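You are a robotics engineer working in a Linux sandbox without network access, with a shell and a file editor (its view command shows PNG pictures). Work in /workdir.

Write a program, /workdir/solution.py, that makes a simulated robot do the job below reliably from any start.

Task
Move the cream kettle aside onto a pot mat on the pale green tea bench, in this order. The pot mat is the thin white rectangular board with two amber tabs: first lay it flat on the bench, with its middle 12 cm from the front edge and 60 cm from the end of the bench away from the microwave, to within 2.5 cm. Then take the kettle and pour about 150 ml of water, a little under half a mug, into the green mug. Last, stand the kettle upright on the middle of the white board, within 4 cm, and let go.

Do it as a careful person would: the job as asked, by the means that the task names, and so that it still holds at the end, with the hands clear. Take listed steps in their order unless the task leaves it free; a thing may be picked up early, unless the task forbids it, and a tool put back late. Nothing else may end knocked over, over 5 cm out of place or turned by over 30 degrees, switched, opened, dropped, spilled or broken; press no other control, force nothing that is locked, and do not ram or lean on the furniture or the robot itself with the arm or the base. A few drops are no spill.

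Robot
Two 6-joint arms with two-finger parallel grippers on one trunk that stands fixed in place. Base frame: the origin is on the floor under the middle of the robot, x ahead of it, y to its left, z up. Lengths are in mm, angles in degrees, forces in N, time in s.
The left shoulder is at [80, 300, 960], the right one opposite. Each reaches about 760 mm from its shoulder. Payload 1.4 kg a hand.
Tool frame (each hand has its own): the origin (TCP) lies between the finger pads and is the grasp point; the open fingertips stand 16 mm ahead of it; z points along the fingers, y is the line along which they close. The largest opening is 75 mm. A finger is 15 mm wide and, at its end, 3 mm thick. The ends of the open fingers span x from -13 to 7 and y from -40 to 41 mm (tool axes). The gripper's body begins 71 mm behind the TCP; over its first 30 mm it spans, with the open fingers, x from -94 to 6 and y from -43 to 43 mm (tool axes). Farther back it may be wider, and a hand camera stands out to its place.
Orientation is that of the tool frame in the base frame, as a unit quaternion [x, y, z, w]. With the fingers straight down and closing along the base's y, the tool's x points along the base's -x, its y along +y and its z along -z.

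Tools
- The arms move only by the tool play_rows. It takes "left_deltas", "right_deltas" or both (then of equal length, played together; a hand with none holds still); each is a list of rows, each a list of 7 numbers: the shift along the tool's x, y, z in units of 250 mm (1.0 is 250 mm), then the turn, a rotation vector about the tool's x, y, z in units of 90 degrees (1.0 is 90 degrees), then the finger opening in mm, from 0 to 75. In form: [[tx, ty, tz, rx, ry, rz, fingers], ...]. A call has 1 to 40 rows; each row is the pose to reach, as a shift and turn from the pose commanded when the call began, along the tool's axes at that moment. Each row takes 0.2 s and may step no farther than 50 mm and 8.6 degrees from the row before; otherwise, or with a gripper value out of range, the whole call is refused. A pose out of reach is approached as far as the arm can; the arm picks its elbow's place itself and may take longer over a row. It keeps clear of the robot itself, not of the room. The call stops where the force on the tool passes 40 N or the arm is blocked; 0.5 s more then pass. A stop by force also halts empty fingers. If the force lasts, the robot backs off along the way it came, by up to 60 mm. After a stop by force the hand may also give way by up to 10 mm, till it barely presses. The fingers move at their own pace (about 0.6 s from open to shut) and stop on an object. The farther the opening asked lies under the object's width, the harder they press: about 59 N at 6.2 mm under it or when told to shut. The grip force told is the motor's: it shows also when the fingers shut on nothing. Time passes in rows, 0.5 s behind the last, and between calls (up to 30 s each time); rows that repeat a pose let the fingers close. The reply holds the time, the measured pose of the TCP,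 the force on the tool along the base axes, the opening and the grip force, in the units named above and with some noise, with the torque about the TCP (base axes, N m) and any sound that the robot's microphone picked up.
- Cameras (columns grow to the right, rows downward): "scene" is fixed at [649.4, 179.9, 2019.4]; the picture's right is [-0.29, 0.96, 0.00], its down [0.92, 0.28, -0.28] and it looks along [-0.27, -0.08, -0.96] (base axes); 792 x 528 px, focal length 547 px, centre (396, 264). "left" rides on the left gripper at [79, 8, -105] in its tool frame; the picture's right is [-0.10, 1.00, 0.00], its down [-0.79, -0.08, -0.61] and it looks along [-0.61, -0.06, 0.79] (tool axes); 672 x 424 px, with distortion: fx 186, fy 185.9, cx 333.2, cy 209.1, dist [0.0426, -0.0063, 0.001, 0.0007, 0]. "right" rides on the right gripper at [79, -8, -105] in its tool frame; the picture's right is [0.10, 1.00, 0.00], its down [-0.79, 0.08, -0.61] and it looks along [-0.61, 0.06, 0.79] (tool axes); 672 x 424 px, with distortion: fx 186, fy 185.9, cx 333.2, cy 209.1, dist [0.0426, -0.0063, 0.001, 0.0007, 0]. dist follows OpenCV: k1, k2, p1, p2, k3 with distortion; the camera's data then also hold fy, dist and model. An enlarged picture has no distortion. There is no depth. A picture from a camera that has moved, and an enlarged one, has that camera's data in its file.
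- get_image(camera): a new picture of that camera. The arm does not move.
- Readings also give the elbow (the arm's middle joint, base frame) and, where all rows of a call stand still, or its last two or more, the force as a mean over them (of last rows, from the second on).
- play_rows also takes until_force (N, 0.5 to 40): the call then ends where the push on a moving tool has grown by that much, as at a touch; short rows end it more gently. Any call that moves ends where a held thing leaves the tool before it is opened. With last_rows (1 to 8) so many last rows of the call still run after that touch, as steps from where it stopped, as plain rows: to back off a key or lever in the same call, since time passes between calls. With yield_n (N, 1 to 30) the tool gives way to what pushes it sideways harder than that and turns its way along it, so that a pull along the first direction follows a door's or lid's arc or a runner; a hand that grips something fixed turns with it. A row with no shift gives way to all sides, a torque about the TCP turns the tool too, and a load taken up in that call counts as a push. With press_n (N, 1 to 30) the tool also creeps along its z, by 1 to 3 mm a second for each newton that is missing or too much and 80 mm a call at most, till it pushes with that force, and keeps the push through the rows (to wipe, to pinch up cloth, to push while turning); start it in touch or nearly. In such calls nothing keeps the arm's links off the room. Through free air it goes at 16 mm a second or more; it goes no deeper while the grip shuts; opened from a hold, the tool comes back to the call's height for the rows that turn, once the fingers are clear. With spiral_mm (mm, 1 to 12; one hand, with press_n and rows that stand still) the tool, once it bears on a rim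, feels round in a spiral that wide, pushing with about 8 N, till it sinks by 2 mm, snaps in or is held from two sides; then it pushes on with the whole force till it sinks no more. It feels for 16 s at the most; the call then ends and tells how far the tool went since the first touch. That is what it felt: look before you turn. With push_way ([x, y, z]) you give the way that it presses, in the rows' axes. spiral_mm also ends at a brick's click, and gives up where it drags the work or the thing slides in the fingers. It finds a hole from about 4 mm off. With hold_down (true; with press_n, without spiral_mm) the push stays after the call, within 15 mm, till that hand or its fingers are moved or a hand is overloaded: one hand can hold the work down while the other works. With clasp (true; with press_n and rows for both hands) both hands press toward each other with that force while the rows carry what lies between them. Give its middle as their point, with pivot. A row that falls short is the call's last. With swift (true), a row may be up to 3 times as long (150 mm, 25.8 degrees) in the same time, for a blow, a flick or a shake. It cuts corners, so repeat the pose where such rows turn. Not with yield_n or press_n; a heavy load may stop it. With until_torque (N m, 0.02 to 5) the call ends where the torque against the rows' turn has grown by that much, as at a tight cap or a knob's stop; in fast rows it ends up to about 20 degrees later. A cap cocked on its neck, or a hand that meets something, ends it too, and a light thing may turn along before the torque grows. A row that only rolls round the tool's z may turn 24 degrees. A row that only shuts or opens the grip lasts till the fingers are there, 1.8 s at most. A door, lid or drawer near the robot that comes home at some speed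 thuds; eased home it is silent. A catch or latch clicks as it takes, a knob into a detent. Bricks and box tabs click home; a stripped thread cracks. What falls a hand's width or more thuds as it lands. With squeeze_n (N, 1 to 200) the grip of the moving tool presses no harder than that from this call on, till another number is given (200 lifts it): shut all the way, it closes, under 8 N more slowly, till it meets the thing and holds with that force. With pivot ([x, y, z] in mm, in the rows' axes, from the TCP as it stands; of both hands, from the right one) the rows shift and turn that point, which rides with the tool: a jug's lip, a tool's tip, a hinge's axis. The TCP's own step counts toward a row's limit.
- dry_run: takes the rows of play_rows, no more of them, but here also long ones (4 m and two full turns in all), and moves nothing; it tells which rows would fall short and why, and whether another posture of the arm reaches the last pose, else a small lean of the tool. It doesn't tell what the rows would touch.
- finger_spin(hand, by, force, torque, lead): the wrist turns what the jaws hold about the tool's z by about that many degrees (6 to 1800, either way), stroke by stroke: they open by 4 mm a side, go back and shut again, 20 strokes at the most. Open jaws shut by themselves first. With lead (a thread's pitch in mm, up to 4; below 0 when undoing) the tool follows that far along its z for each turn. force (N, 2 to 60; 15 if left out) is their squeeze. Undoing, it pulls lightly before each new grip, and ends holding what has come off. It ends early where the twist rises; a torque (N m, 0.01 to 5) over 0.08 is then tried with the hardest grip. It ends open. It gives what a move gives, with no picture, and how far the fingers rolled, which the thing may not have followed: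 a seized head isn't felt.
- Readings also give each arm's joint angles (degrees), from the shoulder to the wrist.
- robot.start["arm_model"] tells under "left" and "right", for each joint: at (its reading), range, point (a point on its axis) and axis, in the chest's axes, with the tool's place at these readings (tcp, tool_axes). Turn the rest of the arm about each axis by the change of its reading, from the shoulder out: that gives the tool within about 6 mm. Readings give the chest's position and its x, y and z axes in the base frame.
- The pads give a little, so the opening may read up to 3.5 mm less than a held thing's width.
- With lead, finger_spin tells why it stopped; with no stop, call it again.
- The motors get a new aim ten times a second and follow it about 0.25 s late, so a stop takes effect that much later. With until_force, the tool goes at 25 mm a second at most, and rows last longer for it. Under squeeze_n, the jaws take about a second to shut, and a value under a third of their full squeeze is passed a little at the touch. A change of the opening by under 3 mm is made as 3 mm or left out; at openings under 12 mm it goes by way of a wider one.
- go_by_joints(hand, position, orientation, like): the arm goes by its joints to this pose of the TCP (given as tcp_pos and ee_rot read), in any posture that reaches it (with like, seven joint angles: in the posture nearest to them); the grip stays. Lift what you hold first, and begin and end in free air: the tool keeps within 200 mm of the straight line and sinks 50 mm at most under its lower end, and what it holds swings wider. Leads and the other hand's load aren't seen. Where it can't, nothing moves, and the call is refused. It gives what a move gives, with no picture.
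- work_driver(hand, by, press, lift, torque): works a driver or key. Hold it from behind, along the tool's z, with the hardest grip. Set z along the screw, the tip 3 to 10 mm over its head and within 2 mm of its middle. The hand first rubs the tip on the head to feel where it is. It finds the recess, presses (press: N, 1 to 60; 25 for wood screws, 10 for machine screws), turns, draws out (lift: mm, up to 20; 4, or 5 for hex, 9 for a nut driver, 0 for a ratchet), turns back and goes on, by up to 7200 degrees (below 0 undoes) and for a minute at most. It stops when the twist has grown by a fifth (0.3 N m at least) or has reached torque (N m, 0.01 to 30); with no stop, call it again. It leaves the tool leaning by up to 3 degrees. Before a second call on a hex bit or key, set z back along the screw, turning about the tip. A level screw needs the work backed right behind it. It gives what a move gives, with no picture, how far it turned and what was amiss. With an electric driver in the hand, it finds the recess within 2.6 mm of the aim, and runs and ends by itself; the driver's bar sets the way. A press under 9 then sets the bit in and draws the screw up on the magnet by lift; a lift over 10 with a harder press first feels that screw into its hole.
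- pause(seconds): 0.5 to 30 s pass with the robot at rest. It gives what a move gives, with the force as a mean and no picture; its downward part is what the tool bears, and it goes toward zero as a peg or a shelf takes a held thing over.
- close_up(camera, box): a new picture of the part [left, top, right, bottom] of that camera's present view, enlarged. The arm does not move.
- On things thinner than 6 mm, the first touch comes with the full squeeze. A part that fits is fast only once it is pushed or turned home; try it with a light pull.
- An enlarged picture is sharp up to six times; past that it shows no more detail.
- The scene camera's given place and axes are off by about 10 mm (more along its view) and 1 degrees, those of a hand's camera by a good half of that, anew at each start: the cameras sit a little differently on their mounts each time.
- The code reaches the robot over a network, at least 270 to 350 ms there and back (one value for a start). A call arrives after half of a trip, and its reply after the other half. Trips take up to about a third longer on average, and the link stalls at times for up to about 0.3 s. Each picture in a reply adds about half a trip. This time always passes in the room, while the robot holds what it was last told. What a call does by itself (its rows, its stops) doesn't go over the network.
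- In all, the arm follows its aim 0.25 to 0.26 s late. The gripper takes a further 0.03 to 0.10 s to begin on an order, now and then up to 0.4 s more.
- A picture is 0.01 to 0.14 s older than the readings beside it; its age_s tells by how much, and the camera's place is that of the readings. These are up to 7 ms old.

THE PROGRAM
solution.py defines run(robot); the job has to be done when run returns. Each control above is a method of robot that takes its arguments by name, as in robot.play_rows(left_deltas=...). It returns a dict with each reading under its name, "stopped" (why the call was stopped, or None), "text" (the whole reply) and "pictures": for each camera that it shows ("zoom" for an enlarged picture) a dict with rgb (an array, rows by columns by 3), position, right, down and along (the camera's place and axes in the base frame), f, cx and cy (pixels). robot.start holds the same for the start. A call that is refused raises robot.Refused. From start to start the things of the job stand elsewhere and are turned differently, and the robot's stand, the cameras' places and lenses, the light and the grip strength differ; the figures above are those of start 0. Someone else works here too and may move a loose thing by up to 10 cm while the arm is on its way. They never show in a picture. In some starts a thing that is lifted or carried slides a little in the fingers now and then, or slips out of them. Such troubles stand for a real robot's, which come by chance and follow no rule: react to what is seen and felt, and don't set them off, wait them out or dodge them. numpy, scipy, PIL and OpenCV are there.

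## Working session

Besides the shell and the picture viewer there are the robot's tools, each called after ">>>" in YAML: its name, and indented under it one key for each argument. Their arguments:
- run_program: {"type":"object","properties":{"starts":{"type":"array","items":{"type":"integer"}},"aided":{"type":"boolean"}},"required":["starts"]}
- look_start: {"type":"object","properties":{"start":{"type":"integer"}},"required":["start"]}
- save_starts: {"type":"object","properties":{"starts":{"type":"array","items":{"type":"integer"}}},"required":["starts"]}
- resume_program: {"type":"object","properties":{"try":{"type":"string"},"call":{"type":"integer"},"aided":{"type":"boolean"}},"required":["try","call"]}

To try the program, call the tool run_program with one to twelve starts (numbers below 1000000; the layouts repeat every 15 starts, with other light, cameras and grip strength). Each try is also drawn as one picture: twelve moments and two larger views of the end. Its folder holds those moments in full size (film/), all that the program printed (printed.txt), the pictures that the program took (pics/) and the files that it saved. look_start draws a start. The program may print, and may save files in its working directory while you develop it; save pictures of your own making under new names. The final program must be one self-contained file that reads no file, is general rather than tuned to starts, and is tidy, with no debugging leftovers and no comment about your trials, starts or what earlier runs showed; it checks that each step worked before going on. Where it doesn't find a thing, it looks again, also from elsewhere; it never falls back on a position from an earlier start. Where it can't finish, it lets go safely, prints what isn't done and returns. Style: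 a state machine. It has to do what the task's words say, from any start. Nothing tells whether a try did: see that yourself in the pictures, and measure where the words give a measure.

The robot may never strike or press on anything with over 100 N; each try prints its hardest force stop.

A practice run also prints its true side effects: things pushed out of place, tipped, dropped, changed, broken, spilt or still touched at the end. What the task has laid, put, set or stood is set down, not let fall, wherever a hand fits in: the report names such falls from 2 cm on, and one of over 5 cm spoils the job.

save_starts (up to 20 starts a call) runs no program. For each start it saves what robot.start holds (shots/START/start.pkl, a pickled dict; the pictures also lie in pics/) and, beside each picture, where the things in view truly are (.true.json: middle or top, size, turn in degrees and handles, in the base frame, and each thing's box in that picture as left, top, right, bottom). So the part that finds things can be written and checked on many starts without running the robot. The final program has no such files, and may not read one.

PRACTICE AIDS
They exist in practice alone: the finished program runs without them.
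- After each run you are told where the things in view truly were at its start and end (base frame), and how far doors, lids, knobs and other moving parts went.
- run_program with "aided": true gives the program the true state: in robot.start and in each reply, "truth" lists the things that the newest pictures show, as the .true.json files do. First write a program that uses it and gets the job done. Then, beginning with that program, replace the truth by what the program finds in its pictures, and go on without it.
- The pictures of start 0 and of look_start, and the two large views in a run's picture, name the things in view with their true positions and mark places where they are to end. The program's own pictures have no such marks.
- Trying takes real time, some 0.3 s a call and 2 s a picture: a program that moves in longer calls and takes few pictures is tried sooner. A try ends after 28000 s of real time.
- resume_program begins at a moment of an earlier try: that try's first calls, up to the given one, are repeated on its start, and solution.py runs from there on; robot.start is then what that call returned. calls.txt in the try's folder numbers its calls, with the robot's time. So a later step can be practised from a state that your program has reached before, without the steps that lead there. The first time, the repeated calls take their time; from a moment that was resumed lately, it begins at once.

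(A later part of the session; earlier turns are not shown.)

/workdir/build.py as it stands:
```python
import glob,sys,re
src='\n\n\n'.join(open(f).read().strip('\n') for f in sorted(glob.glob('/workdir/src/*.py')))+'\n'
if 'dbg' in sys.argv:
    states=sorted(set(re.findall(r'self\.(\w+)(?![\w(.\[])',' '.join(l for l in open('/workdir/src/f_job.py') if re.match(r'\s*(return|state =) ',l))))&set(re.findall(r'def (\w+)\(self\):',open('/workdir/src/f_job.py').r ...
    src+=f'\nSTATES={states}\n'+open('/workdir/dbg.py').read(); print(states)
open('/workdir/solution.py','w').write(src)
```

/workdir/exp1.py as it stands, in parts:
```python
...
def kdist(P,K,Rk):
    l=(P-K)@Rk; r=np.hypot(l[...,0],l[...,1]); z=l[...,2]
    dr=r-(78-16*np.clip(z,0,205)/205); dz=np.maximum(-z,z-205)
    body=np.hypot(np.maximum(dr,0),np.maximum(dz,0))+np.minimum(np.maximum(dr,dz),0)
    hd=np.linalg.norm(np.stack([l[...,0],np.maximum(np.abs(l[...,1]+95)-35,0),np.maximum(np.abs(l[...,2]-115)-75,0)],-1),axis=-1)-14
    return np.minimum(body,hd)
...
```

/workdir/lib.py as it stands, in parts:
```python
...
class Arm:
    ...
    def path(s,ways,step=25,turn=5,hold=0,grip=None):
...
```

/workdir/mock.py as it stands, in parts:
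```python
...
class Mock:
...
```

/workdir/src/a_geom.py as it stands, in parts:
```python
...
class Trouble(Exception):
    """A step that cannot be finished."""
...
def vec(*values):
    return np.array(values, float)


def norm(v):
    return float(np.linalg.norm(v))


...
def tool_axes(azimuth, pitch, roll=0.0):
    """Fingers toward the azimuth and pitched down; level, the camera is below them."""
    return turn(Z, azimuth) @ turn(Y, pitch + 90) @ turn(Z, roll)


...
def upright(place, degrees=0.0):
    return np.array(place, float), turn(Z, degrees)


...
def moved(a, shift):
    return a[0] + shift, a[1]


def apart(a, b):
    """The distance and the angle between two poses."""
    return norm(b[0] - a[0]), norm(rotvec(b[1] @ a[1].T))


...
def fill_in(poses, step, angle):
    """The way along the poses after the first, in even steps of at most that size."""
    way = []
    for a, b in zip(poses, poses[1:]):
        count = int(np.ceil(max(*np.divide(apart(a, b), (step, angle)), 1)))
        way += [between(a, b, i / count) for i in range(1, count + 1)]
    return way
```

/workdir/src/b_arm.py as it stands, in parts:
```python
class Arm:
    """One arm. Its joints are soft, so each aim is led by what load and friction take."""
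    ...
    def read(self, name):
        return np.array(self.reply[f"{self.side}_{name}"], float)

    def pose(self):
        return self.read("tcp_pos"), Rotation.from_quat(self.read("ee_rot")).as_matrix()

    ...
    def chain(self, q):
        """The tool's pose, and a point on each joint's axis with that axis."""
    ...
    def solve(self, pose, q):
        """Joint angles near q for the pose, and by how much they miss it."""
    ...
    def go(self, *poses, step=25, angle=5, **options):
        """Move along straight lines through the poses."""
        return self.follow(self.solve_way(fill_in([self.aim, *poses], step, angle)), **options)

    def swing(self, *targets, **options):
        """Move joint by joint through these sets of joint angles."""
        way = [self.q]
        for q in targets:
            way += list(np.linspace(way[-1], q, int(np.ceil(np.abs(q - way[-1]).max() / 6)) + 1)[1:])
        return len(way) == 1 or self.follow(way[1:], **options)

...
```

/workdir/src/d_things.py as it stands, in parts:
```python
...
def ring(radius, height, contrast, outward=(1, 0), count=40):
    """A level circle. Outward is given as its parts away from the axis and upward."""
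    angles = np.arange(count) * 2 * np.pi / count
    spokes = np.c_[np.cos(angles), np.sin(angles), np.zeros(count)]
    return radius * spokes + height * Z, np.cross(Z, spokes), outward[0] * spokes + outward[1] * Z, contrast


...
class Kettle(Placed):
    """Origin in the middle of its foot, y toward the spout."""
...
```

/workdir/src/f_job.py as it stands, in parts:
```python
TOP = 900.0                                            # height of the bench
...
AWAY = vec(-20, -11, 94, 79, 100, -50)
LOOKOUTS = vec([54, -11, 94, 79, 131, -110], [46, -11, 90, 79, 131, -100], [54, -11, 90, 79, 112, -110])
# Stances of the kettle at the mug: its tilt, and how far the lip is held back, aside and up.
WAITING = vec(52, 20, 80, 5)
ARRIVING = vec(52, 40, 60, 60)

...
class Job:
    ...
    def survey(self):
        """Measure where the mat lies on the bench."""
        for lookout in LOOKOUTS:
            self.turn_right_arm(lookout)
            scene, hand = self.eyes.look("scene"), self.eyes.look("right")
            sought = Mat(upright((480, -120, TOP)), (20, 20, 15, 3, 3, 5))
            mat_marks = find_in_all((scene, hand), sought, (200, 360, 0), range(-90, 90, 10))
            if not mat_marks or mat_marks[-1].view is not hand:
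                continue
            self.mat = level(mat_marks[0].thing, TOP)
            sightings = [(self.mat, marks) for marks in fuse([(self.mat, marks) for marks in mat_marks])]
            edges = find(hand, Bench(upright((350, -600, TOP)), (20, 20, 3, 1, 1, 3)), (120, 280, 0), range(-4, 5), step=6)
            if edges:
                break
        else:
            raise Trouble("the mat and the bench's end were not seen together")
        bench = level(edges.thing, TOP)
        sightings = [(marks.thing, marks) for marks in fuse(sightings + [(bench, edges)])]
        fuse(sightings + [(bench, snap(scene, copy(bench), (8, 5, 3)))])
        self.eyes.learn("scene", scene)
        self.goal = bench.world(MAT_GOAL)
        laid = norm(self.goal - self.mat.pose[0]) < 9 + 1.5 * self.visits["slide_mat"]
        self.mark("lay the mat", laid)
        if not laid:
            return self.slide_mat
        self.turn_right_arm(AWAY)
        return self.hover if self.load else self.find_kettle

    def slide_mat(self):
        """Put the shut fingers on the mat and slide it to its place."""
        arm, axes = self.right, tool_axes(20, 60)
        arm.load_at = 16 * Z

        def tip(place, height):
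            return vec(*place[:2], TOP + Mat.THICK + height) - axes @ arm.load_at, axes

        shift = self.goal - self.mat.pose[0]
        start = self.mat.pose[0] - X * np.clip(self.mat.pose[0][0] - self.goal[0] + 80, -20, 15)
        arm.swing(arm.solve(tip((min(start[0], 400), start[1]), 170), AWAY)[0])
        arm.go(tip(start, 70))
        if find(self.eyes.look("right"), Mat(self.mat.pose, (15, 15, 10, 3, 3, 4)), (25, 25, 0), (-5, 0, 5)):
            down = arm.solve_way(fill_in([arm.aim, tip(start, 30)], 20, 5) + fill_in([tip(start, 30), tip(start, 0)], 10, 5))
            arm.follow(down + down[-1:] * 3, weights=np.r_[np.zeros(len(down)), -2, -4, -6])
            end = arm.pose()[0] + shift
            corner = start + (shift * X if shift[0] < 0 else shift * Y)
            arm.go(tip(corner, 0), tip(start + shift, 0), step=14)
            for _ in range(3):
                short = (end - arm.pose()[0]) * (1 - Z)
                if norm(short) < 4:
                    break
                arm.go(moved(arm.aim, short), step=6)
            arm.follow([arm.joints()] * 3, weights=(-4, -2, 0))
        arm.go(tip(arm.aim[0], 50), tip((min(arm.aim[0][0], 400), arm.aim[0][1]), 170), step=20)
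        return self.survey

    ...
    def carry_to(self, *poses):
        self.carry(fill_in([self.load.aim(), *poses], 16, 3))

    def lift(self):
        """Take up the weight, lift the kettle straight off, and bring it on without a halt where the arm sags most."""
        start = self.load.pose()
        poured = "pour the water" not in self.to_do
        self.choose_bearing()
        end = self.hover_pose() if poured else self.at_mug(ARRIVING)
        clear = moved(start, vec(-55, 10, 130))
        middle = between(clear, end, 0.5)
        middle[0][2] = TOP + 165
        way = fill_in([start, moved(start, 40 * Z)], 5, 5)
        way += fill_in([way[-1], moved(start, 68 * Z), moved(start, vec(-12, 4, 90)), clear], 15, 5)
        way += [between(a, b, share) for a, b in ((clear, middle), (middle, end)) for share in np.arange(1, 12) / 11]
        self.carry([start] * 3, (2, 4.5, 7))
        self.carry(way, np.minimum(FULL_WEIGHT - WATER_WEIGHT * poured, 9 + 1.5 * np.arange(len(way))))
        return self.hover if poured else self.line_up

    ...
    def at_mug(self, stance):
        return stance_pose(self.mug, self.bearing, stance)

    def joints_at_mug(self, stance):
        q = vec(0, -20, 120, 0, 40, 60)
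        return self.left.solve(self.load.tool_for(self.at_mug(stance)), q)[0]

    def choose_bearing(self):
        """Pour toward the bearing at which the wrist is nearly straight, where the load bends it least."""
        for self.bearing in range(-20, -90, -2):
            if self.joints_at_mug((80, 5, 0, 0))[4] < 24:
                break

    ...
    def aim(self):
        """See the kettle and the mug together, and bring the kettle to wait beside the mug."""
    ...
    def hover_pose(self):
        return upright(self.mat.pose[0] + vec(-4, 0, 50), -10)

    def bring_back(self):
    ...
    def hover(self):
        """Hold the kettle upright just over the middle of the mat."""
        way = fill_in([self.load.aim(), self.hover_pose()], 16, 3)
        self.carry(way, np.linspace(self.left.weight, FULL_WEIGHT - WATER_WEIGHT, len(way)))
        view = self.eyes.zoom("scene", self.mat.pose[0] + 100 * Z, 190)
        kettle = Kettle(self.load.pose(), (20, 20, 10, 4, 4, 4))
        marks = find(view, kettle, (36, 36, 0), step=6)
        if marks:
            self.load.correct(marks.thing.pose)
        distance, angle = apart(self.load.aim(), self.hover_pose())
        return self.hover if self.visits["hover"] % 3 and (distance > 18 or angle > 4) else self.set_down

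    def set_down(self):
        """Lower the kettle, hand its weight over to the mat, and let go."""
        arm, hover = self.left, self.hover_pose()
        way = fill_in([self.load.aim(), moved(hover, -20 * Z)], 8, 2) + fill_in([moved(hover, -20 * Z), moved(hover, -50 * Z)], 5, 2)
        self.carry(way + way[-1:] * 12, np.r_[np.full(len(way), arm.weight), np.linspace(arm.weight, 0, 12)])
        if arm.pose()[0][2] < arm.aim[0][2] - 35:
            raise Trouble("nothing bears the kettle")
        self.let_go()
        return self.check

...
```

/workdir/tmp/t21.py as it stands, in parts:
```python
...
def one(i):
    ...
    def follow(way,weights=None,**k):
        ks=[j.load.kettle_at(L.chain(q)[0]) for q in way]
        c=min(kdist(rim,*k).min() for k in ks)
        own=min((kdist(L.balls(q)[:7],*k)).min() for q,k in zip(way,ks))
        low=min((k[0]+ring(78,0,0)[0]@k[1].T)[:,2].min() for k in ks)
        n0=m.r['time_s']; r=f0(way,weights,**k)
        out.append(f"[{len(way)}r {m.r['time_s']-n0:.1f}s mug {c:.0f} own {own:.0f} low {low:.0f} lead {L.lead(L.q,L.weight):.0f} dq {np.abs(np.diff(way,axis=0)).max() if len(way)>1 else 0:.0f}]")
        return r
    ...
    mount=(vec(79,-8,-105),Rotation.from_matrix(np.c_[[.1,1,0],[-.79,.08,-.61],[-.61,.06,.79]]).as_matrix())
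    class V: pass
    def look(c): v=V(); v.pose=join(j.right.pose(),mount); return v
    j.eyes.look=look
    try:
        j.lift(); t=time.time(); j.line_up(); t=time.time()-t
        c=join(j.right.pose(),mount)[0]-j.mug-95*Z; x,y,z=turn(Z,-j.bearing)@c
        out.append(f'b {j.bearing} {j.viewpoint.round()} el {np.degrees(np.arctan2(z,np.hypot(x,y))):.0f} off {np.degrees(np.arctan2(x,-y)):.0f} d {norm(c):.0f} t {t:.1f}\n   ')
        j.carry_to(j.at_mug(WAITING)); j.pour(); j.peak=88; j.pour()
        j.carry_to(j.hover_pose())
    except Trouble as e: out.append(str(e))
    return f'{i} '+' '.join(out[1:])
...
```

```bash
cd /workdir && export OMP_NUM_THREADS=1 && python3 - <<'E'
p='src/f_job.py'; s=open(p).read()
s=s.replace('''            if self.joints_at_mug((80, 5, 0, 0))[4] < 24:
''','''            if self.joints_at_mug(WAITING)[4] < 22:
''').replace("WAITING = vec(52, 20, 80, 5)","WAITING = vec(52, 25, 65, 5)").replace("ARRIVING = vec(52, 40, 60, 60)","ARRIVING = vec(52, 30, 60, 65)").replace("middle[0][2] = TOP + 165","middle[0][2] = TOP + 180")
open(p,'w').write(s)
p='tmp/t21.py'; s=open(p).read()
s=s.replace('''dq {np.abs''','''j5 {min(q[4] for q in way):.0f} dq {np.abs''')
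s=s.replace('''        j.carry_to(j.at_mug(WAITING));''','''        K=Kettle(j.at_mug(WAITING),np.zeros(6)); P=j.mug+ring(34,40,0)[0]; cam=c+j.mug+95*Z
        out.append(f'vis {kdist(P[:,None]+(cam-P)[:,None]*np.linspace(0,1,50)[:,None],*K.pose).min():.0f}')
        j.carry_to(j.at_mug(WAITING));''')
open(p,'w').write(s)
E
python3 tmp/t21.py | sed 's/\[2r[^]]*\]//; s/ [0-9.]*s mug/ mug/g; s/ low [0-9]*//g'
```

```text
0 [38r mug 56 own 143 lead 41 j5 21 dq 8]  b -38 [  50.   37.   35.    8.   45. -109.] el 58 off 45 d 460 t 0.9
    vis 39 [4r mug 60 own 116 lead 39 j5 18 dq 4] [33r mug 16 own 116 lead 39 j5 18 dq 4] [33r mug 26 own 116 lead 39 j5 18 dq 6] [20r mug 61 own 125 lead 84 j5 28 dq 11]
1 [38r mug 77 own 177 lead 45 j5 20 dq 6]  b -30 [  48.   37.   34.   -1.   38. -110.] el 51 off 29 d 545 t 0.9
    vis 24 [4r mug 60 own 153 lead 43 j5 18 dq 4] [33r mug 16 own 153 lead 43 j5 18 dq 4] [33r mug 26 own 153 lead 43 j5 18 dq 6] [19r mug 64 own 158 lead 85 j5 25 dq 9]
2 [38r mug 54 own 128 lead 44 j5 25 dq 9]  b -36 [  47.   36.   36.   14.   35. -107.] el 57 off 53 d 436 t 1.0
    vis 48 [4r mug 60 own 100 lead 40 j5 21 dq 4] [33r mug 16 own 100 lead 40 j5 21 dq 4] [33r mug 26 own 100 lead 40 j5 21 dq 6] [20r mug 60 own 109 lead 84 j5 34 dq 14]
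3 [38r mug 41 own 168 lead 47 j5 23 dq 9]  b -56 [  33.   35.   34.   26.   21. -110.] el 58 off 75 d 419 t 1.0
    vis 64 [4r mug 60 own 143 lead 44 j5 20 dq 4] [33r mug 16 own 143 lead 44 j5 20 dq 4] [33r mug 26 own 143 lead 44 j5 20 dq 6] [23r mug 58 own 153 lead 87 j5 29 dq 9]
4 [38r mug 30 own 128 lead 40 j5 22 dq 10]  b -60 [ 43.  26.  42.  30.  52. -97.] el 59 off 87 d 404 t 0.9
    vis 70 [4r mug 60 own 100 lead 37 j5 18 dq 4] [33r mug 16 own 100 lead 37 j5 18 dq 4] [33r mug 26 own 100 lead 37 j5 18 dq 6] [24r mug 40 own 110 lead 87 j5 30 dq 11]
5 [38r mug 52 own 166 lead 46 j5 22 dq 6]  b -46 [  38.   37.   35.   14.   23. -109.] el 56 off 57 d 452 t 1.0
    vis 53 [4r mug 60 own 140 lead 43 j5 20 dq 4] [33r mug 16 own 140 lead 43 j5 20 dq 4] [33r mug 26 own 140 lead 43 j5 20 dq 6] [21r mug 61 own 149 lead 84 j5 28 dq 9]
6 [38r mug 47 own 191 lead 51 j5 24 dq 8]  b -54 [  36.   37.   30.   23.   34. -105.] el 58 off 65 d 436 t 0.8
    vis 57 [4r mug 60 own 168 lead 48 j5 22 dq 4] [33r mug 16 own 168 lead 48 j5 22 dq 4] [33r mug 26 own 162 lead 48 j5 22 dq 5] [23r mug 60 own 176 lead 87 j5 29 dq 8]
7 [38r mug 38 own 131 lead 45 j5 26 dq 8]  b -44 [  45.   35.   32.   19.   44. -102.] el 58 off 63 d 447 t 1.0
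    vis 56 [4r mug 60 own 104 lead 41 j5 21 dq 4] [33r mug 16 own 104 lead 41 j5 21 dq 4] [33r mug 26 own 104 lead 41 j5 21 dq 6] [21r mug 56 own 113 lead 84 j5 33 dq 11]
8 [38r mug 35 own 186 lead 50 j5 24 dq 6]  b -62 [  30.   37.   27.   35.   23. -108.] el 58 off 82 d 409 t 1.0
    vis 69 [4r mug 60 own 163 lead 47 j5 21 dq 4] [33r mug 16 own 163 lead 47 j5 21 dq 4] [33r mug 26 own 161 lead 47 j5 21 dq 5] [25r mug 46 own 170 lead 84 j5 27 dq 6]
9 [38r mug 50 own 127 lead 39 j5 21 dq 10]  b -48 [  39.   37.   31.   24.   24. -106.] el 58 off 73 d 429 t 1.0
    vis 63 [4r mug 60 own 99 lead 36 j5 17 dq 4] [33r mug 16 own 99 lead 36 j5 17 dq 4] [33r mug 26 own 99 lead 36 j5 17 dq 6] [22r mug 58 own 110 lead 87 j5 31 dq 14]
10 [38r mug 42 own 164 lead 45 j5 22 dq 6]  b -46 [  45.   33.   39.   15.   45. -108.] el 58 off 51 d 444 t 1.0
    vis 45 [4r mug 60 own 138 lead 43 j5 20 dq 4] [33r mug 16 own 138 lead 43 j5 20 dq 4] [33r mug 26 own 138 lead 43 j5 20 dq 6] [21r mug 60 own 147 lead 84 j5 27 dq 8]
11 [38r mug 30 own 149 lead 44 j5 22 dq 9]  b -66 [  35.   20.   46.   41.   39. -108.] el 58 off 86 d 411 t 0.8
    vis 70 [4r mug 60 own 123 lead 41 j5 19 dq 4] [33r mug 16 own 123 lead 41 j5 19 dq 4] [33r mug 26 own 123 lead 41 j5 19 dq 6] [25r mug 32 own 132 lead 87 j5 27 dq 8]
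12 [38r mug 30 own 150 lead 41 j5 20 dq 9]  b -66 [  34.   34.   25.   48.   34. -104.] el 58 off 94 d 399 t 1.0
    vis 74 [4r mug 60 own 123 lead 39 j5 17 dq 4] [33r mug 16 own 123 lead 39 j5 17 dq 4] [33r mug 26 own 123 lead 39 j5 17 dq 6] [25r mug 34 own 133 lead 87 j5 25 dq 8]
13 [38r mug 35 own 164 lead 44 j5 21 dq 9]  b -60 [  30.   36.   22.   32.   23. -106.] el 58 off 78 d 474 t 1.0
    vis 66 [4r mug 60 own 138 lead 42 j5 19 dq 4] [33r mug 16 own 138 lead 42 j5 19 dq 4] [33r mug 26 own 138 lead 42 j5 19 dq 6] [24r mug 53 own 148 lead 87 j5 26 dq 8]
14 [38r mug 55 own 178 lead 47 j5 22 dq 6]  b -46 [  43.   37.   32.   18.   38. -108.] el 57 off 51 d 447 t 1.0
    vis 46 [4r mug 60 own 154 lead 45 j5 20 dq 4] [33r mug 16 own 154 lead 45 j5 20 dq 4] [33r mug 26 own 154 lead 45 j5 20 dq 5] [21r mug 61 own 162 lead 84 j5 28 dq 9]
```

```bash
cd /workdir && python3 build.py dbg
```

```text
['aim', 'approach', 'bring_back', 'check', 'find_kettle', 'find_mug', 'gauge', 'give_up', 'grip', 'hover', 'lift', 'line_up', 'pour', 'recover', 'set_down', 'slide_mat', 'survey']
```

>>> run_program:
  starts: [2,6]
  aided: true

```text
start 2: the program ran to its end; ended at 34 s after 11 calls; force stops 0; side effects: none; picture: runs/027_start2/film.png
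truly, at the start (base frame, mm): place mat blank middle [417.0, -126.0, 902.0], turned -90.0 degrees; tea bench top [608.0, 200.0, 900.0], turned -90.0 degrees; kettle middle [688.0, 187.0, 1014.0], turned -90.0 degrees; mug middle [421.0, 360.0, 947.0], turned 23.0 degrees; teaspoon middle [409.0, -420.0, 907.0], turned -90.0 degrees; microwave timer dial middle [438.0, 517.0, 997.0], turned to 0.0 degrees (shut 0.0, open 300.0); microwave power dial middle [438.0, 517.0, 1094.0], turned to 180.0 degrees (shut 0.0, open 180.0); kitchen scale tare button middle [481.0, -455.0, 919.0], slid to -0.0 (shut 0.0, open 2.0); kettle switch middle [591.0, 163.0, 938.0], turned to 0.0 degrees (shut 0.0, open 14.0); kitchen scale middle [567.0, -400.0, 909.0], turned -90.0 degrees; tea bench first drawer middle [511.0, 530.0, 797.0], slid to 0.0 (shut 0.0, open 320.0); kettle lid middle [689.0, 215.0, 1115.0], turned to -0.0 degrees (shut 0.0, open 82.0); kettle base middle [688.0, 218.0, 911.0], turned -90.0 degrees
truly, at the end (base frame, mm): place mat blank middle [442.0, 29.0, 902.0], turned -91.0 degrees; tea bench top [608.0, 200.0, 900.0], turned -90.0 degrees; kettle middle [688.0, 187.0, 1014.0], turned -90.0 degrees; mug middle [421.0, 360.0, 947.0], turned 23.0 degrees; teaspoon middle [409.0, -420.0, 907.0], turned -90.0 degrees; microwave timer dial middle [438.0, 517.0, 997.0], turned to 0.0 degrees (shut 0.0, open 300.0); kitchen scale tare button middle [481.0, -455.0, 919.0], slid to -0.0 (shut 0.0, open 2.0); microwave power dial middle [438.0, 517.0, 1094.0], turned to 180.0 degrees (shut 0.0, open 180.0); kettle switch middle [591.0, 163.0, 938.0], turned to 0.0 degrees (shut 0.0, open 14.0); kitchen scale middle [567.0, -400.0, 909.0], turned -90.0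 degrees; tea bench first drawer middle [511.0, 530.0, 797.0], slid to 0.0 (shut 0.0, open 320.0); kettle lid middle [689.0, 215.0, 1115.0], turned to -0.0 degrees (shut 0.0, open 82.0); kettle base middle [688.0, 218.0, 911.0], turned -90.0 degrees
truly, parts that move: microwave timer dial turns from 0 (shut) to 300 (open) degrees: 0 at the start, 0 to 0 on the way, 0 at the end; microwave power dial turns from 0 (shut) to 180 (open) degrees: 180 at the start, 180 to 180 on the way, 180 at the end; kitchen scale tare button slides from 0 (shut) to 2 (open) mm: -0 at the start, -0 to -0 on the way, -0 at the end; kettle switch turns from 0 (shut) to 14 (open) degrees: 0 at the start, 0 to 0 on the way, 0 at the end; tea bench first drawer slides from 0 (shut) to 320 (open) mm: 0 at the start, 0 to 0 on the way, 0 at the end; kettle lid turns from 0 (shut) to 82 (open) degrees: -0 at the start, -0 to -0 on the way, -0 at the end; toaster browning dial turns from 0 (shut) to 250 (open) degrees: 100 at the start, 100 to 100 on the way, 100 at the end; toaster cancel button slides from 0 (shut) to 2 (open) mm: -0 at the start, -0 to -0 on the way, -0 at the end
3 7.2 [survey] mat true [ -33. -176.] yaw -90.0 est [ -27.7 -177.2] Mat@s2:0.83/122 Mat@r3:0.84/81 Bench@r3:0.68/107
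10 29.5 [slide_mat] mat true [ -8. -21.] yaw -91.0 Mat@r6:0.85/108
Step 'slide_mat' failed: the right arm does not reach [ 395.   47. 1071.].
11 34.0 [give_up] 
Not done: pour the water; stand the kettle on the mat; lay the mat.


                                                                                                                                                                                                                                                                                                                                                                                                                                                                                                                                                                                                                                                                                                                                                                                                                                                                                                                                                                                                                                                                                                                                                                                                                                                                                                                                                                                                                                                                                                                                                            
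END 34.0 level 0.0 peak 0.0 todo ['pour the water', 'stand the kettle on the mat', 'lay the mat'] {}

start 6: the program ran to its end; ended at 257 s after 110 calls; force stops 0; side effects: none; picture: runs/027_start6/film.png
truly, at the start (base frame, mm): place mat blank middle [424.0, -221.0, 902.0], turned -90.0 degrees; tea bench top [608.0, 100.0, 900.0], turned -90.0 degrees; kettle middle [688.0, 87.0, 1014.0], turned -90.0 degrees; mug middle [481.0, 261.0, 947.0], turned 175.0 degrees; microwave timer dial middle [438.0, 417.0, 997.0], turned to 0.0 degrees (shut 0.0, open 300.0); microwave power dial middle [438.0, 417.0, 1094.0], turned to 180.0 degrees (shut 0.0, open 180.0); teaspoon middle [345.0, -520.0, 907.0], turned -90.0 degrees; kitchen scale tare button middle [417.0, -555.0, 919.0], slid to -0.0 (shut 0.0, open 2.0); kitchen scale middle [503.0, -500.0, 909.0], turned -90.0 degrees; tea bench first drawer middle [511.0, 430.0, 797.0], slid to 0.0 (shut 0.0, open 320.0); toaster browning dial middle [515.0, -230.0, 938.0], turned to 100.0 degrees (shut 0.0, open 250.0); microwave door middle [466.0, 646.0, 1041.0], turned to 0.0 degrees (shut 0.0, open 100.0); kettle switch middle [591.0, 63.0, 938.0], turned to 0.0 degrees (shut 0.0, open 14.0); toaster cancel button middle [518.0, -170.0, 938.0], slid to -0.0 (shut 0.0, open 2.0); kitchen door lever middle [-31.0, 563.0, 1021.0], turned to -0.0 degrees (shut 0.0, open 40.0); tea bench second drawer middle [511.0, -230.0, 797.0], slid to 0.0 (shut 0.0, open 320.0)
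truly, at the end (base frame, mm): place mat blank middle [451.0, -58.0, 902.0], turned -91.0 degrees; tea bench top [608.0, 100.0, 900.0], turned -90.0 degrees; kettle middle [447.0, -80.0, 1002.0], turned -98.0 degrees; mug middle [481.0, 261.0, 947.0], turned 175.0 degrees; kettle switch middle [348.0, -90.0, 926.0], turned to 0.0 degrees (shut 0.0, open 14.0); kettle lid middle [452.0, -52.0, 1103.0], turned to -0.0 degrees (shut 0.0, open 82.0); teaspoon middle [345.0, -520.0, 907.0], turned -90.0 degrees; toaster cancel button middle [518.0, -170.0, 938.0], slid to -0.0 (shut 0.0, open 2.0); toaster browning dial middle [515.0, -230.0, 938.0], turned to 100.0 degrees (shut 0.0, open 250.0); kitchen scale tare button middle [417.0, -555.0, 919.0], slid to -0.0 (shut 0.0, open 2.0); kitchen scale middle [503.0, -500.0, 909.0], turned -90.0 degrees; toaster lever middle [624.0, -200.0, 1026.0], slid to -0.0 (shut 0.0, open 76.0); tea bench second drawer middle [511.0, -230.0, 797.0], slid to 0.0 (shut 0.0, open 320.0); toaster middle [655.0, -200.0, 995.0], turned -90.0 degrees
truly, parts that move: microwave timer dial turns from 0 (shut) to 300 (open) degrees: 0 at the start, 0 to 0 on the way, 0 at the end; microwave power dial turns from 0 (shut) to 180 (open) degrees: 180 at the start, 180 to 180 on the way, 180 at the end; kitchen scale tare button slides from 0 (shut) to 2 (open) mm: -0 at the start, -0 to -0 on the way, -0 at the end; tea bench first drawer slides from 0 (shut) to 320 (open) mm: 0 at the start, 0 to 0 on the way, 0 at the end; toaster browning dial turns from 0 (shut) to 250 (open) degrees: 100 at the start, 100 to 100 on the way, 100 at the end; microwave door turns from 0 (shut) to 100 (open) degrees: 0 at the start, 0 to 0 on the way, 0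 at the end; kettle switch turns from 0 (shut) to 14 (open) degrees: 0 at the start, 0 to 0 on the way, 0 at the end; toaster cancel button slides from 0 (shut) to 2 (open) mm: -0 at the start, -0 to -0 on the way, -0 at the end
 Mug@s95:0.60/47 Mug@r96:0.70/82 Kettle@s95:0.80/140 Kettle@r96:0.73/92
97 224.0 [gauge] level 44.5 Mug@r97:0.77/82 W 44.5:0.115 seen 4.0
99 235.0 [bring_back] K [ 278.1  187.6 1003.6] tilt 49.8 est-true [-3.5 -8.2 -1.3] [ 0.  -0.7 -0.7] trk [-2.9  0.7  8.5] lead 33 gap 20.4 Mat@s99:0.87/122
101 241.0 [hover] K [454.3 -48.8 956.5] tilt 4.7 est-true [-5.1 -4.9  6.9] [ 0.5 -0.5  3.4] trk [-3.   1.9  3.3] lead 77 gap 20.4 Kettle@s101:0.61/127
103 243.0 [hover] K [446.2 -57.8 939.8] tilt 1.2 est-true [-4.9 -5.4  6.3] [ 0.4 -0.2 -0.8] trk [-1.6 -1.7 -4.5] lead 94 gap 20.4 Kettle@s103:0.68/129
105 244.8 [hover] K [450.3 -55.4 957.7] tilt 0.7 est-true [-6.  -7.5  7.1] [-0.4 -0.1 -0.5] trk [-0.9  2.8 11.1] lead 66 gap 20.4 Kettle@s105:0.62/126
109 256.6 [set_down] 
110 256.6 [check] mat true [ 1. -8.] yaw -91.0 kettle-mat [ 0.5 10.   2.3] tilt 0.1 Kettle@s110:0.63/155
All done.


                                                                                                                                                                                                                                                                                                                                                                                                                                                                                                                                                                                                                                                                                                                                                                                                                                                                                                                                                                                                                                                                                                                                                                                                                                                                                                                                      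                                                                                                                                                                                                                      
END 256.6 level 44.5 peak 82.9 todo [] {'survey': 4, 'slide_mat': 3, 'aim': 9, 'gauge': 8, 'pour': 7, 'hover': 3}
```

```bash
cd /workdir && grep -v '^ *$' runs/027_start6/printed.txt | cut -c1-300
```

```text
3 7.1 [survey] mat true [ -26. -171.] yaw -90.0 est [ -23.  -168.2] Mat@s2:0.88/122 Mat@r3:0.87/92 Bench@r3:0.70/113
13 36.5 [slide_mat] mat true [  5. -10.] yaw -91.0 Mat@r6:0.87/109
16 41.6 [survey] mat true [  5. -10.] yaw -91.0 est [ 9.4 -8.4] Mat@s15:0.86/122 Mat@r16:0.86/113 Bench@r16:0.71/113
25 64.7 [slide_mat] mat true [  4. -10.] yaw -91.0 Mat@r19:0.86/104
28 69.8 [survey] mat true [  4. -10.] yaw -91.0 est [ 8.8 -8.7] Mat@s27:0.86/122 Mat@r28:0.87/114 Bench@r28:0.71/112
37 92.8 [slide_mat] mat true [ 2. -8.] yaw -91.0 Mat@r31:0.87/106
41 109.0 [survey] mat true [ 2. -8.] yaw -91.0 est [ 6.2 -7.1] Mat@s39:0.87/122 Mat@r40:0.87/113 Bench@r40:0.71/113
43 117.5 [find_kettle] K [688. 118. 916.] est-true [-3.7 -7.2 10.6] [-0.   0.  -0.2] tcp-in-K [-186.9  -93.5  150.7] gap 52.0 Kettle@s42:0.73/207
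44 117.5 [find_mug] mug err [-4.5 -8.9] Mug@s44:0.50/82
50 125.7 [approach] K [688. 118. 916.] est-true [ 0.8 -2.4  5.3] [-1.7 -1.2  0.2] tcp-in-K [  17.6 -117.8  125.9] gap 52.0 Kettle@l45:0.79/151 Kettle@l47:0.82/134 Kettle@l49:0.80/104
52 127.7 [grip] K [688.  121.4 916.4] est-true [-3.  -3.8  4.5] [-2.   0.   1.7] tcp-in-K [  17.4 -124.3  125.5] gap 20.8 trk [-0.3 -2.1  0.9] lead 8 gap 20.8 Kettle@l52:0.72/54
54 138.2 [lift] lip true [-55.9 -42.7 109.1] est [-61.1 -30.  122.2] tilt 53.5 rot err [ 2.2 -0.2  1. ] trk [-1.7  0.1  2.5] lead 43 gap 20.6
58 149.6 [line_up] lip true [-55.9 -43.4 108.1] est [-61.1 -30.  122.2] tilt 53.8 rot err [ 2.5 -0.2  1. ] trk [-1.7  0.1  2.5] lead 43 gap 20.6 bearing -56 view [  38.6   35.2   31.1   24.9   43.5 -103.5]
61 153.4 [aim] mug err [-6.  -9.5] lip true [-63.5 -28.2  70.3] est [-62.8 -24.2  68.7] tilt 50.4 rot err [ 0.4  0.3 -0.5] Mug@s59:0.58/47 Mug@r60:0.69/83 Kettle@s59:0.76/142 Kettle@r60:0.77/65
63 153.4 [aim] mug err [ -8.  -11.3] lip true [-63.5 -28.2  70.3] est [-62.  -23.6  69.6] tilt 50.4 rot err [ 0.3  0.3 -0.6] Mug@s62:0.66/46 Mug@r63:0.71/82 Kettle@s62:0.79/142 Kettle@r63:0.73/89
65 153.4 [gauge] level 0.0 Mug@r64:0.78/83 W 8.0:0.017 seen 4.0 Mug@s65:0.73/46 W 30.5:0.003 seen 4.0
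66 163.8 [pour] lip true [-64.9 -29.4  62.6] est [-64.5 -25.   62. ] tilt 51.8 rot err [ 0.4  0.5 -0.2] trk [-0.9 -0.8  2.6] lead 41 gap 20.6 peak 63.0
68 163.8 [aim] mug err [ -7.8 -12.1] lip true [-64.9 -29.4  62.6] est [-64.1 -24.9  61.2] tilt 51.8 rot err [ 0.4  0.4 -0.3] Mug@s67:0.67/47 Mug@r68:0.71/82 Kettle@s67:0.77/143 Kettle@r68:0.75/88
70 163.8 [gauge] level 0.0 Mug@r69:0.79/82 W 8.0:0.009 seen 4.0 Mug@s70:0.73/47 W 8.5:0.003 seen 4.0
71 173.9 [pour] lip true [-65.5 -28.8  64.7] est [-64.4 -24.2  63.3] tilt 51.5 rot err [ 0.3  0.1 -0.5] trk [-0.5 -0.7  3.2] lead 40 gap 20.6 peak 66.5
73 173.9 [aim] mug err [ -6.  -11.4] lip true [-65.5 -28.8  64.7] est [-64.6 -24.8  63.3] tilt 51.5 rot err [ 0.5  0.1 -0.5] Mug@s72:0.66/48 Mug@r73:0.71/82 Kettle@s72:0.76/143 Kettle@r73:0.76/88
75 173.9 [gauge] level 0.0 Mug@r74:0.79/82 W 9.0:0.009 seen 4.0 Mug@s75:0.71/47 W 9.0:0.004 seen 4.0
76 184.3 [pour] lip true [-66.4 -29.   63.5] est [-65.4 -25.6  61.8] tilt 52.1 rot err [ 0.5  0.1 -0.6] trk [-2.2  0.8  3.2] lead 39 gap 20.6 peak 69.8
78 184.3 [aim] mug err [ -7.7 -11.1] lip true [-66.4 -29.   63.5] est [-64.8 -25.3  62.9] tilt 52.1 rot err [ 0.3  0.3 -0.7] Mug@s77:0.61/48 Mug@r78:0.71/82 Kettle@s77:0.76/143 Kettle@r78:0.77/89
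80 184.3 [gauge] level 0.0 Mug@r79:0.79/82 W 9.0:0.008 seen 4.0 Mug@s80:0.74/46 W 27.0:0.004 seen 4.0
81 194.4 [pour] lip true [-66.6 -27.4  62.7] est [-64.7 -23.8  62.2] tilt 51.2 rot err [ 0.2  0.3 -0.8] trk [-0.5 -0.7  1.4] lead 40 gap 20.4 peak 73.5
83 194.4 [aim] mug err [ -7.3 -11.5] lip true [-66.6 -27.4  62.7] est [-64.7 -23.8  61.8] tilt 51.2 rot err [ 0.3  0.3 -0.9] Mug@s82:0.63/47 Mug@r83:0.70/82 Kettle@s82:0.77/141 Kettle@r83:0.76/91
85 194.4 [gauge] level 0.0 Mug@r84:0.78/82 W 6.5:0.007 seen 4.0 Mug@s85:0.71/46 W 13.0:0.004 seen 4.0
86 204.7 [pour] lip true [-66.3 -28.5  65.7] est [-65.4 -24.3  65.1] tilt 51.1 rot err [ 0.6  0.6 -0.3] trk [-2.4 -0.2  3. ] lead 38 gap 20.4 peak 77.0
88 204.7 [aim] mug err [ -5.8 -11.7] lip true [-66.3 -28.5  65.7] est [-65.5 -24.5  64.3] tilt 51.1 rot err [ 0.6  0.5 -0.4] Mug@s87:0.61/47 Mug@r88:0.71/82 Kettle@s87:0.77/141 Kettle@r88:0.74/89
89 204.7 [gauge] level 12.5 Mug@r89:0.79/82 W 12.5:0.093 seen 4.0
90 214.3 [pour] lip true [-64.6 -26.2  72.3] est [-63.3 -21.9  70.6] tilt 50.4 rot err [ 0.5  0.2 -0.6] trk [-1.4  0.3  6.5] lead 35 gap 20.4 peak 80.5
92 214.3 [aim] mug err [ -6.9 -11.4] lip true [-64.6 -26.2  72.3] est [-63.3 -22.2  71.9] tilt 50.4 rot err [ 0.3  0.3 -0.5] Mug@s91:0.64/46 Mug@r92:0.70/82 Kettle@s91:0.77/141 Kettle@r92:0.74/91
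93 214.3 [gauge] level 29.0 Mug@r93:0.78/82 W 29.0:0.095 seen 4.0
94 224.0 [pour] lip true [-66.6 -25.4  74.2] est [-64.7 -21.7  74.8] tilt 49.8 rot err [ 0.6  0.2 -0.8] trk [-2.9  0.7  8.5] lead 33 gap 20.4 peak 82.9
96 224.0 [aim] mug err [ -7.1 -10.3] lip true [-66.6 -25.4  74.2] est [-64.5 -21.9  74.9] tilt 49.8 rot err [ 0.6  0.3 -0.7] Mug@s95:0.60/47 Mug@r96:0.70/82 Kettle@s95:0.80/140 Kettle@r96:0.73/92
97 224.0 [gauge] level 44.5 Mug@r97:0.77/82 W 44.5:0.115 seen 4.0
99 235.0 [bring_back] K [ 278.1  187.6 1003.6] tilt 49.8 est-true [-3.5 -8.2 -1.3] [ 0.  -0.7 -0.7] trk [-2.9  0.7  8.5] lead 33 gap 20.4 Mat@s99:0.87/122
101 241.0 [hover] K [454.3 -48.8 956.5] tilt 4.7 est-true [-5.1 -4.9  6.9] [ 0.5 -0.5  3.4] trk [-3.   1.9  3.3] lead 77 gap 20.4 Kettle@s101:0.61/127
103 243.0 [hover] K [446.2 -57.8 939.8] tilt 1.2 est-true [-4.9 -5.4  6.3] [ 0.4 -0.2 -0.8] trk [-1.6 -1.7 -4.5] lead 94 gap 20.4 Kettle@s103:0.68/129
105 244.8 [hover] K [450.3 -55.4 957.7] tilt 0.7 est-true [-6.  -7.5  7.1] [-0.4 -0.1 -0.5] trk [-0.9  2.8 11.1] lead 66 gap 20.4 Kettle@s105:0.62/126
109 256.6 [set_down] 
110 256.6 [check] mat true [ 1. -8.] yaw -91.0 kettle-mat [ 0.5 10.   2.3] tilt 0.1 Kettle@s110:0.63/155
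All done.
END 256.6 level 44.5 peak 82.9 todo [] {'survey': 4, 'slide_mat': 3, 'aim': 9, 'gauge': 8, 'pour': 7, 'hover': 3}
```

View /workdir/runs/027_start6/film.png

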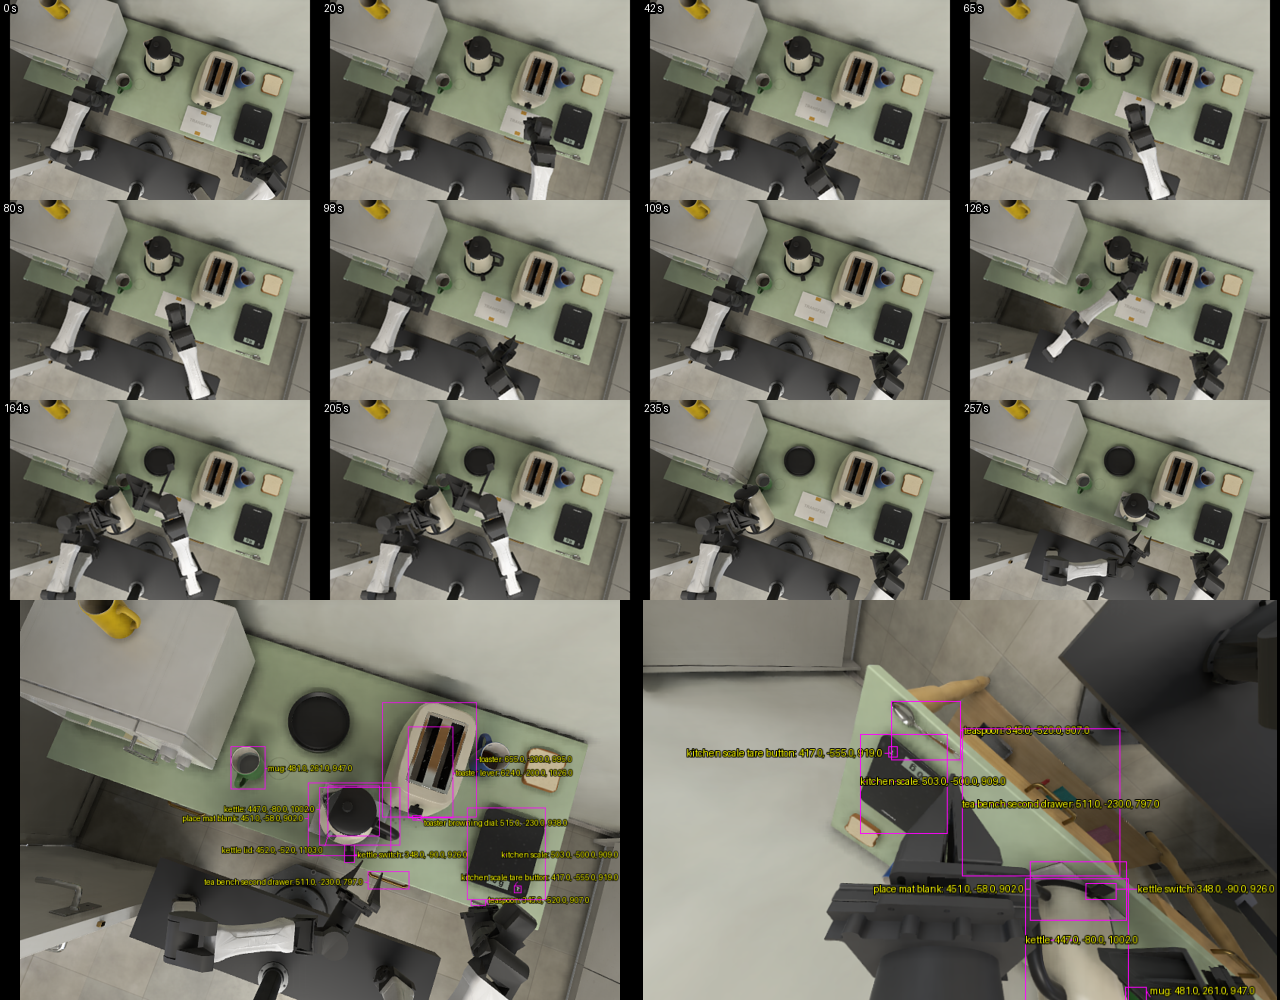

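```bash
cd /workdir && export OMP_NUM_THREADS=1 && cat > tmp/t22.py <<'E'
import sys; sys.path.insert(0,'/workdir')
from dev import *
from mock import Mock
m=Mock(0); A=Arm(m,'right')
print(A.limits.T)
for x,y in ((370,-310),(495,-310),(380,-450),(370,-50),(435,-50),(435,50),(435,115),(380,115),(380,200),(500,200)):
  for az,pitch in ((20,60),(35,55)):
    axes=tool_axes(az,pitch); o=[]
    for h in (0,70,170):
        q,e=A.solve((vec(x,y,904+h)-16*axes[:,2],axes),AWAY); o.append(f'{q.round()} {e:.0f}')
        if h==70:
            P=np.array([A.chain(k)[0][0] for k in np.linspace(q,LOOKOUTS[0],12)]); o.append(f'minz {P[:,2].min():.0f} maxx {P[:,0].max():.0f}')
    print(x,y,az,pitch,*o)
E
python3 tmp/t22.py
```

```text
[[-147.  -87.   18.  -87.    3. -117.]
 [ 172.  117.  174.   87.  177.  117.]]
370 -310 20 60 [ -6.  -7. 128.  32.  77. -23.] 0 [ -6. -10. 114.  49.  77. -23.] 0 minz 988 maxx 362 [ -6.  -5.  87.  71.  77. -23.] 0
370 -310 35 55 [-11.  -7. 129.  33.  66. -40.] 0 [-11. -10. 115.  49.  66. -40.] 0 minz 987 maxx 362 [-11.  -6.  88.  72.  66. -40.] 0
495 -310 20 60 [ -4.  19.  98.  35.  78. -21.] 0 [ -4.  18.  84.  50.  78. -21.] 0 minz 988 maxx 487 [ -4.  24.  51.  77.  78. -21.] 0
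495 -310 35 55 [ -7.  19. 100.  34.  67. -37.] 0 [ -7.  17.  87.  49.  67. -37.] 0 minz 987 maxx 487 [ -7.  23.  55.  75.  67. -37.] 0
380 -450 20 60 [-32.   7. 113.  41.  67. -48.] 0 [-32.   5.  99.  57.  67. -48.] 0 minz 988 maxx 389 [-32.   9.  70.  81.  67. -48.] 0
380 -450 35 55 [-36.  10. 110.  47.  57. -67.] 0 [-36.   8.  96.  63.  57. -67.] 0 minz 987 maxx 390 [-36.  13.  67.  87.  57. -67.] 1
370 -50 20 60 [ 42.  11. 109.  32. 101.  19.] 0 [ 42.   9.  95.  48. 101.  19.] 0 minz 988 maxx 362 [ 42.  14.  66.  72. 101.  19.] 0
370 -50 35 55 [ 40.   6. 117.  22.  93.   4.] 0 [ 40.   3. 104.  38.  93.   4.] 0 minz 987 maxx 362 [40.  7. 77. 62. 93.  4.] 0
435 -50 20 60 [35. 22. 95. 34. 98. 14.] 0 [35. 20. 81. 50. 98. 14.] 0 minz 988 maxx 427 [35. 28. 46. 77. 98. 14.] 0
435 -50 35 55 [ 33.  17. 103.  24.  89.  -1.] 0 [33. 15. 90. 40. 89. -1.] 0 minz 987 maxx 427 [33. 20. 61. 65. 89. -1.] 0
435 50 20 60 [ 46.  37.  71.  44. 102.  23.] 0 [ 46.  38.  53.  61. 102.  23.] 0 minz 988 maxx 427 [ 46.  63.  18.  87. 102.  22.] 161
435 50 35 55 [44. 31. 84. 31. 95.  8.] 0 [44. 30. 69. 46. 95.  8.] 0 minz 987 maxx 427 [44. 50. 18. 87. 95.  8.] 55
435 115 20 60 [ 51.  53.  44.  57. 105.  27.] 0 [ 51.  69.  18.  87. 105.  27.] 141 minz 882 maxx 393 [ 51.  75.  18.  87. 105.  27.] 278
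435 115 35 55 [50. 43. 64. 39. 98. 12.] 0 [50. 45. 44. 57. 98. 12.] 0 minz 987 maxx 427 [50. 68. 18. 87. 98. 12.] 228
380 115 20 60 [ 56.  42.  63.  50. 107.  32.] 0 [ 56.  45.  41.  69. 107.  32.] 0 minz 988 maxx 372 [ 56.  68.  18.  87. 107.  32.] 204
380 115 35 55 [ 55.  34.  78.  34. 101.  17.] 0 [ 55.  34.  62.  50. 101.  17.] 0 minz 987 maxx 372 [ 55.  58.  18.  87. 101.  16.] 125
380 200 20 60 [ 61.  82.  18.  87. 109.  37.] 209 [ 61.  82.  18.  87. 109.  36.] 265 minz 777 maxx 368 [ 61.  83.  18.  87. 109.  36.] 354
380 200 35 55 [ 60.  57.  38.  53. 104.  21.] 0 [ 60.  74.  18.  87. 104.  21.] 204 minz 847 maxx 367 [ 60.  77.  18.  87. 104.  21.] 315
500 200 20 60 [ 51.  97.  18.  87. 105.  27.] 392 [ 51.  94.  18.  87. 105.  27.] 418 minz 688 maxx 392 [ 51.  92.  18.  87. 105.  27.] 474
500 200 35 55 [50. 92. 18. 87. 99. 12.] 358 [50. 90. 18. 87. 99. 12.] 388 minz 721 maxx 394 [50. 88. 18. 87. 99. 12.] 449
```

```bash
cd /workdir && python3 - <<'E'
p='src/f_job.py'; s=open(p).read()
s=s.replace("arm, axes = self.right, tool_axes(20, 60)","arm, axes = self.right, tool_axes(35, 55)")
s=s.replace('''        shift = self.goal - self.mat.pose[0]
''','''        shift = self.goal - self.mat.pose[0]
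        shift *= 1 + 8 / norm(shift)                   # what the arm's give takes from it
''')
s=s.replace('''        arm.swing(arm.solve(tip((min(start[0], 400), start[1]), 170), AWAY)[0])
        arm.go(tip(start, 70))
''','''        above, miss = arm.solve(tip(start, 70), AWAY)
        if miss > 8 or not arm.swing(above):
            raise Trouble("the right arm does not get to the mat")
''')
s=s.replace('''        arm.go(tip(arm.aim[0], 50), tip((min(arm.aim[0][0], 400), arm.aim[0][1]), 170), step=20)
''','''            arm.go(moved(arm.aim, 50 * Z), step=15)
''')
s=s.replace("< 9 + 1.5 * self.visits[\"slide_mat\"]","< 10 + 2 * self.visits[\"slide_mat\"]")
s=s.replace('''        return upright(self.mat.pose[0] + vec(-4, 0, 50), -10)
''','''        return upright(self.mat.pose[0] + vec(-30, 0, 60))
''')
s=s.replace('''        distance, angle = apart(self.load.aim(), self.hover_pose())
        return self.hover if self.visits["hover"] % 3 and (distance > 18 or angle > 4) else self.set_down
''','''        return self.set_down
''')
s=s.replace('''        arm, hover = self.left, self.hover_pose()
        way = fill_in([self.load.aim(), moved(hover, -20 * Z)], 8, 2) + fill_in([moved(hover, -20 * Z), moved(hover, -50 * Z)], 5, 2)
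''','''        arm, place = self.left, upright(self.mat.pose[0] - 4 * X, -10)
        way = fill_in([self.load.aim(), moved(place, 32 * Z)], 8, 2) + fill_in([moved(place, 32 * Z), place], 5, 2)
''')
open(p,'w').write(s)
E
python3 build.py dbg
```

```text
['aim', 'approach', 'bring_back', 'check', 'find_kettle', 'find_mug', 'gauge', 'give_up', 'grip', 'hover', 'lift', 'line_up', 'pour', 'recover', 'set_down', 'slide_mat', 'survey']
```

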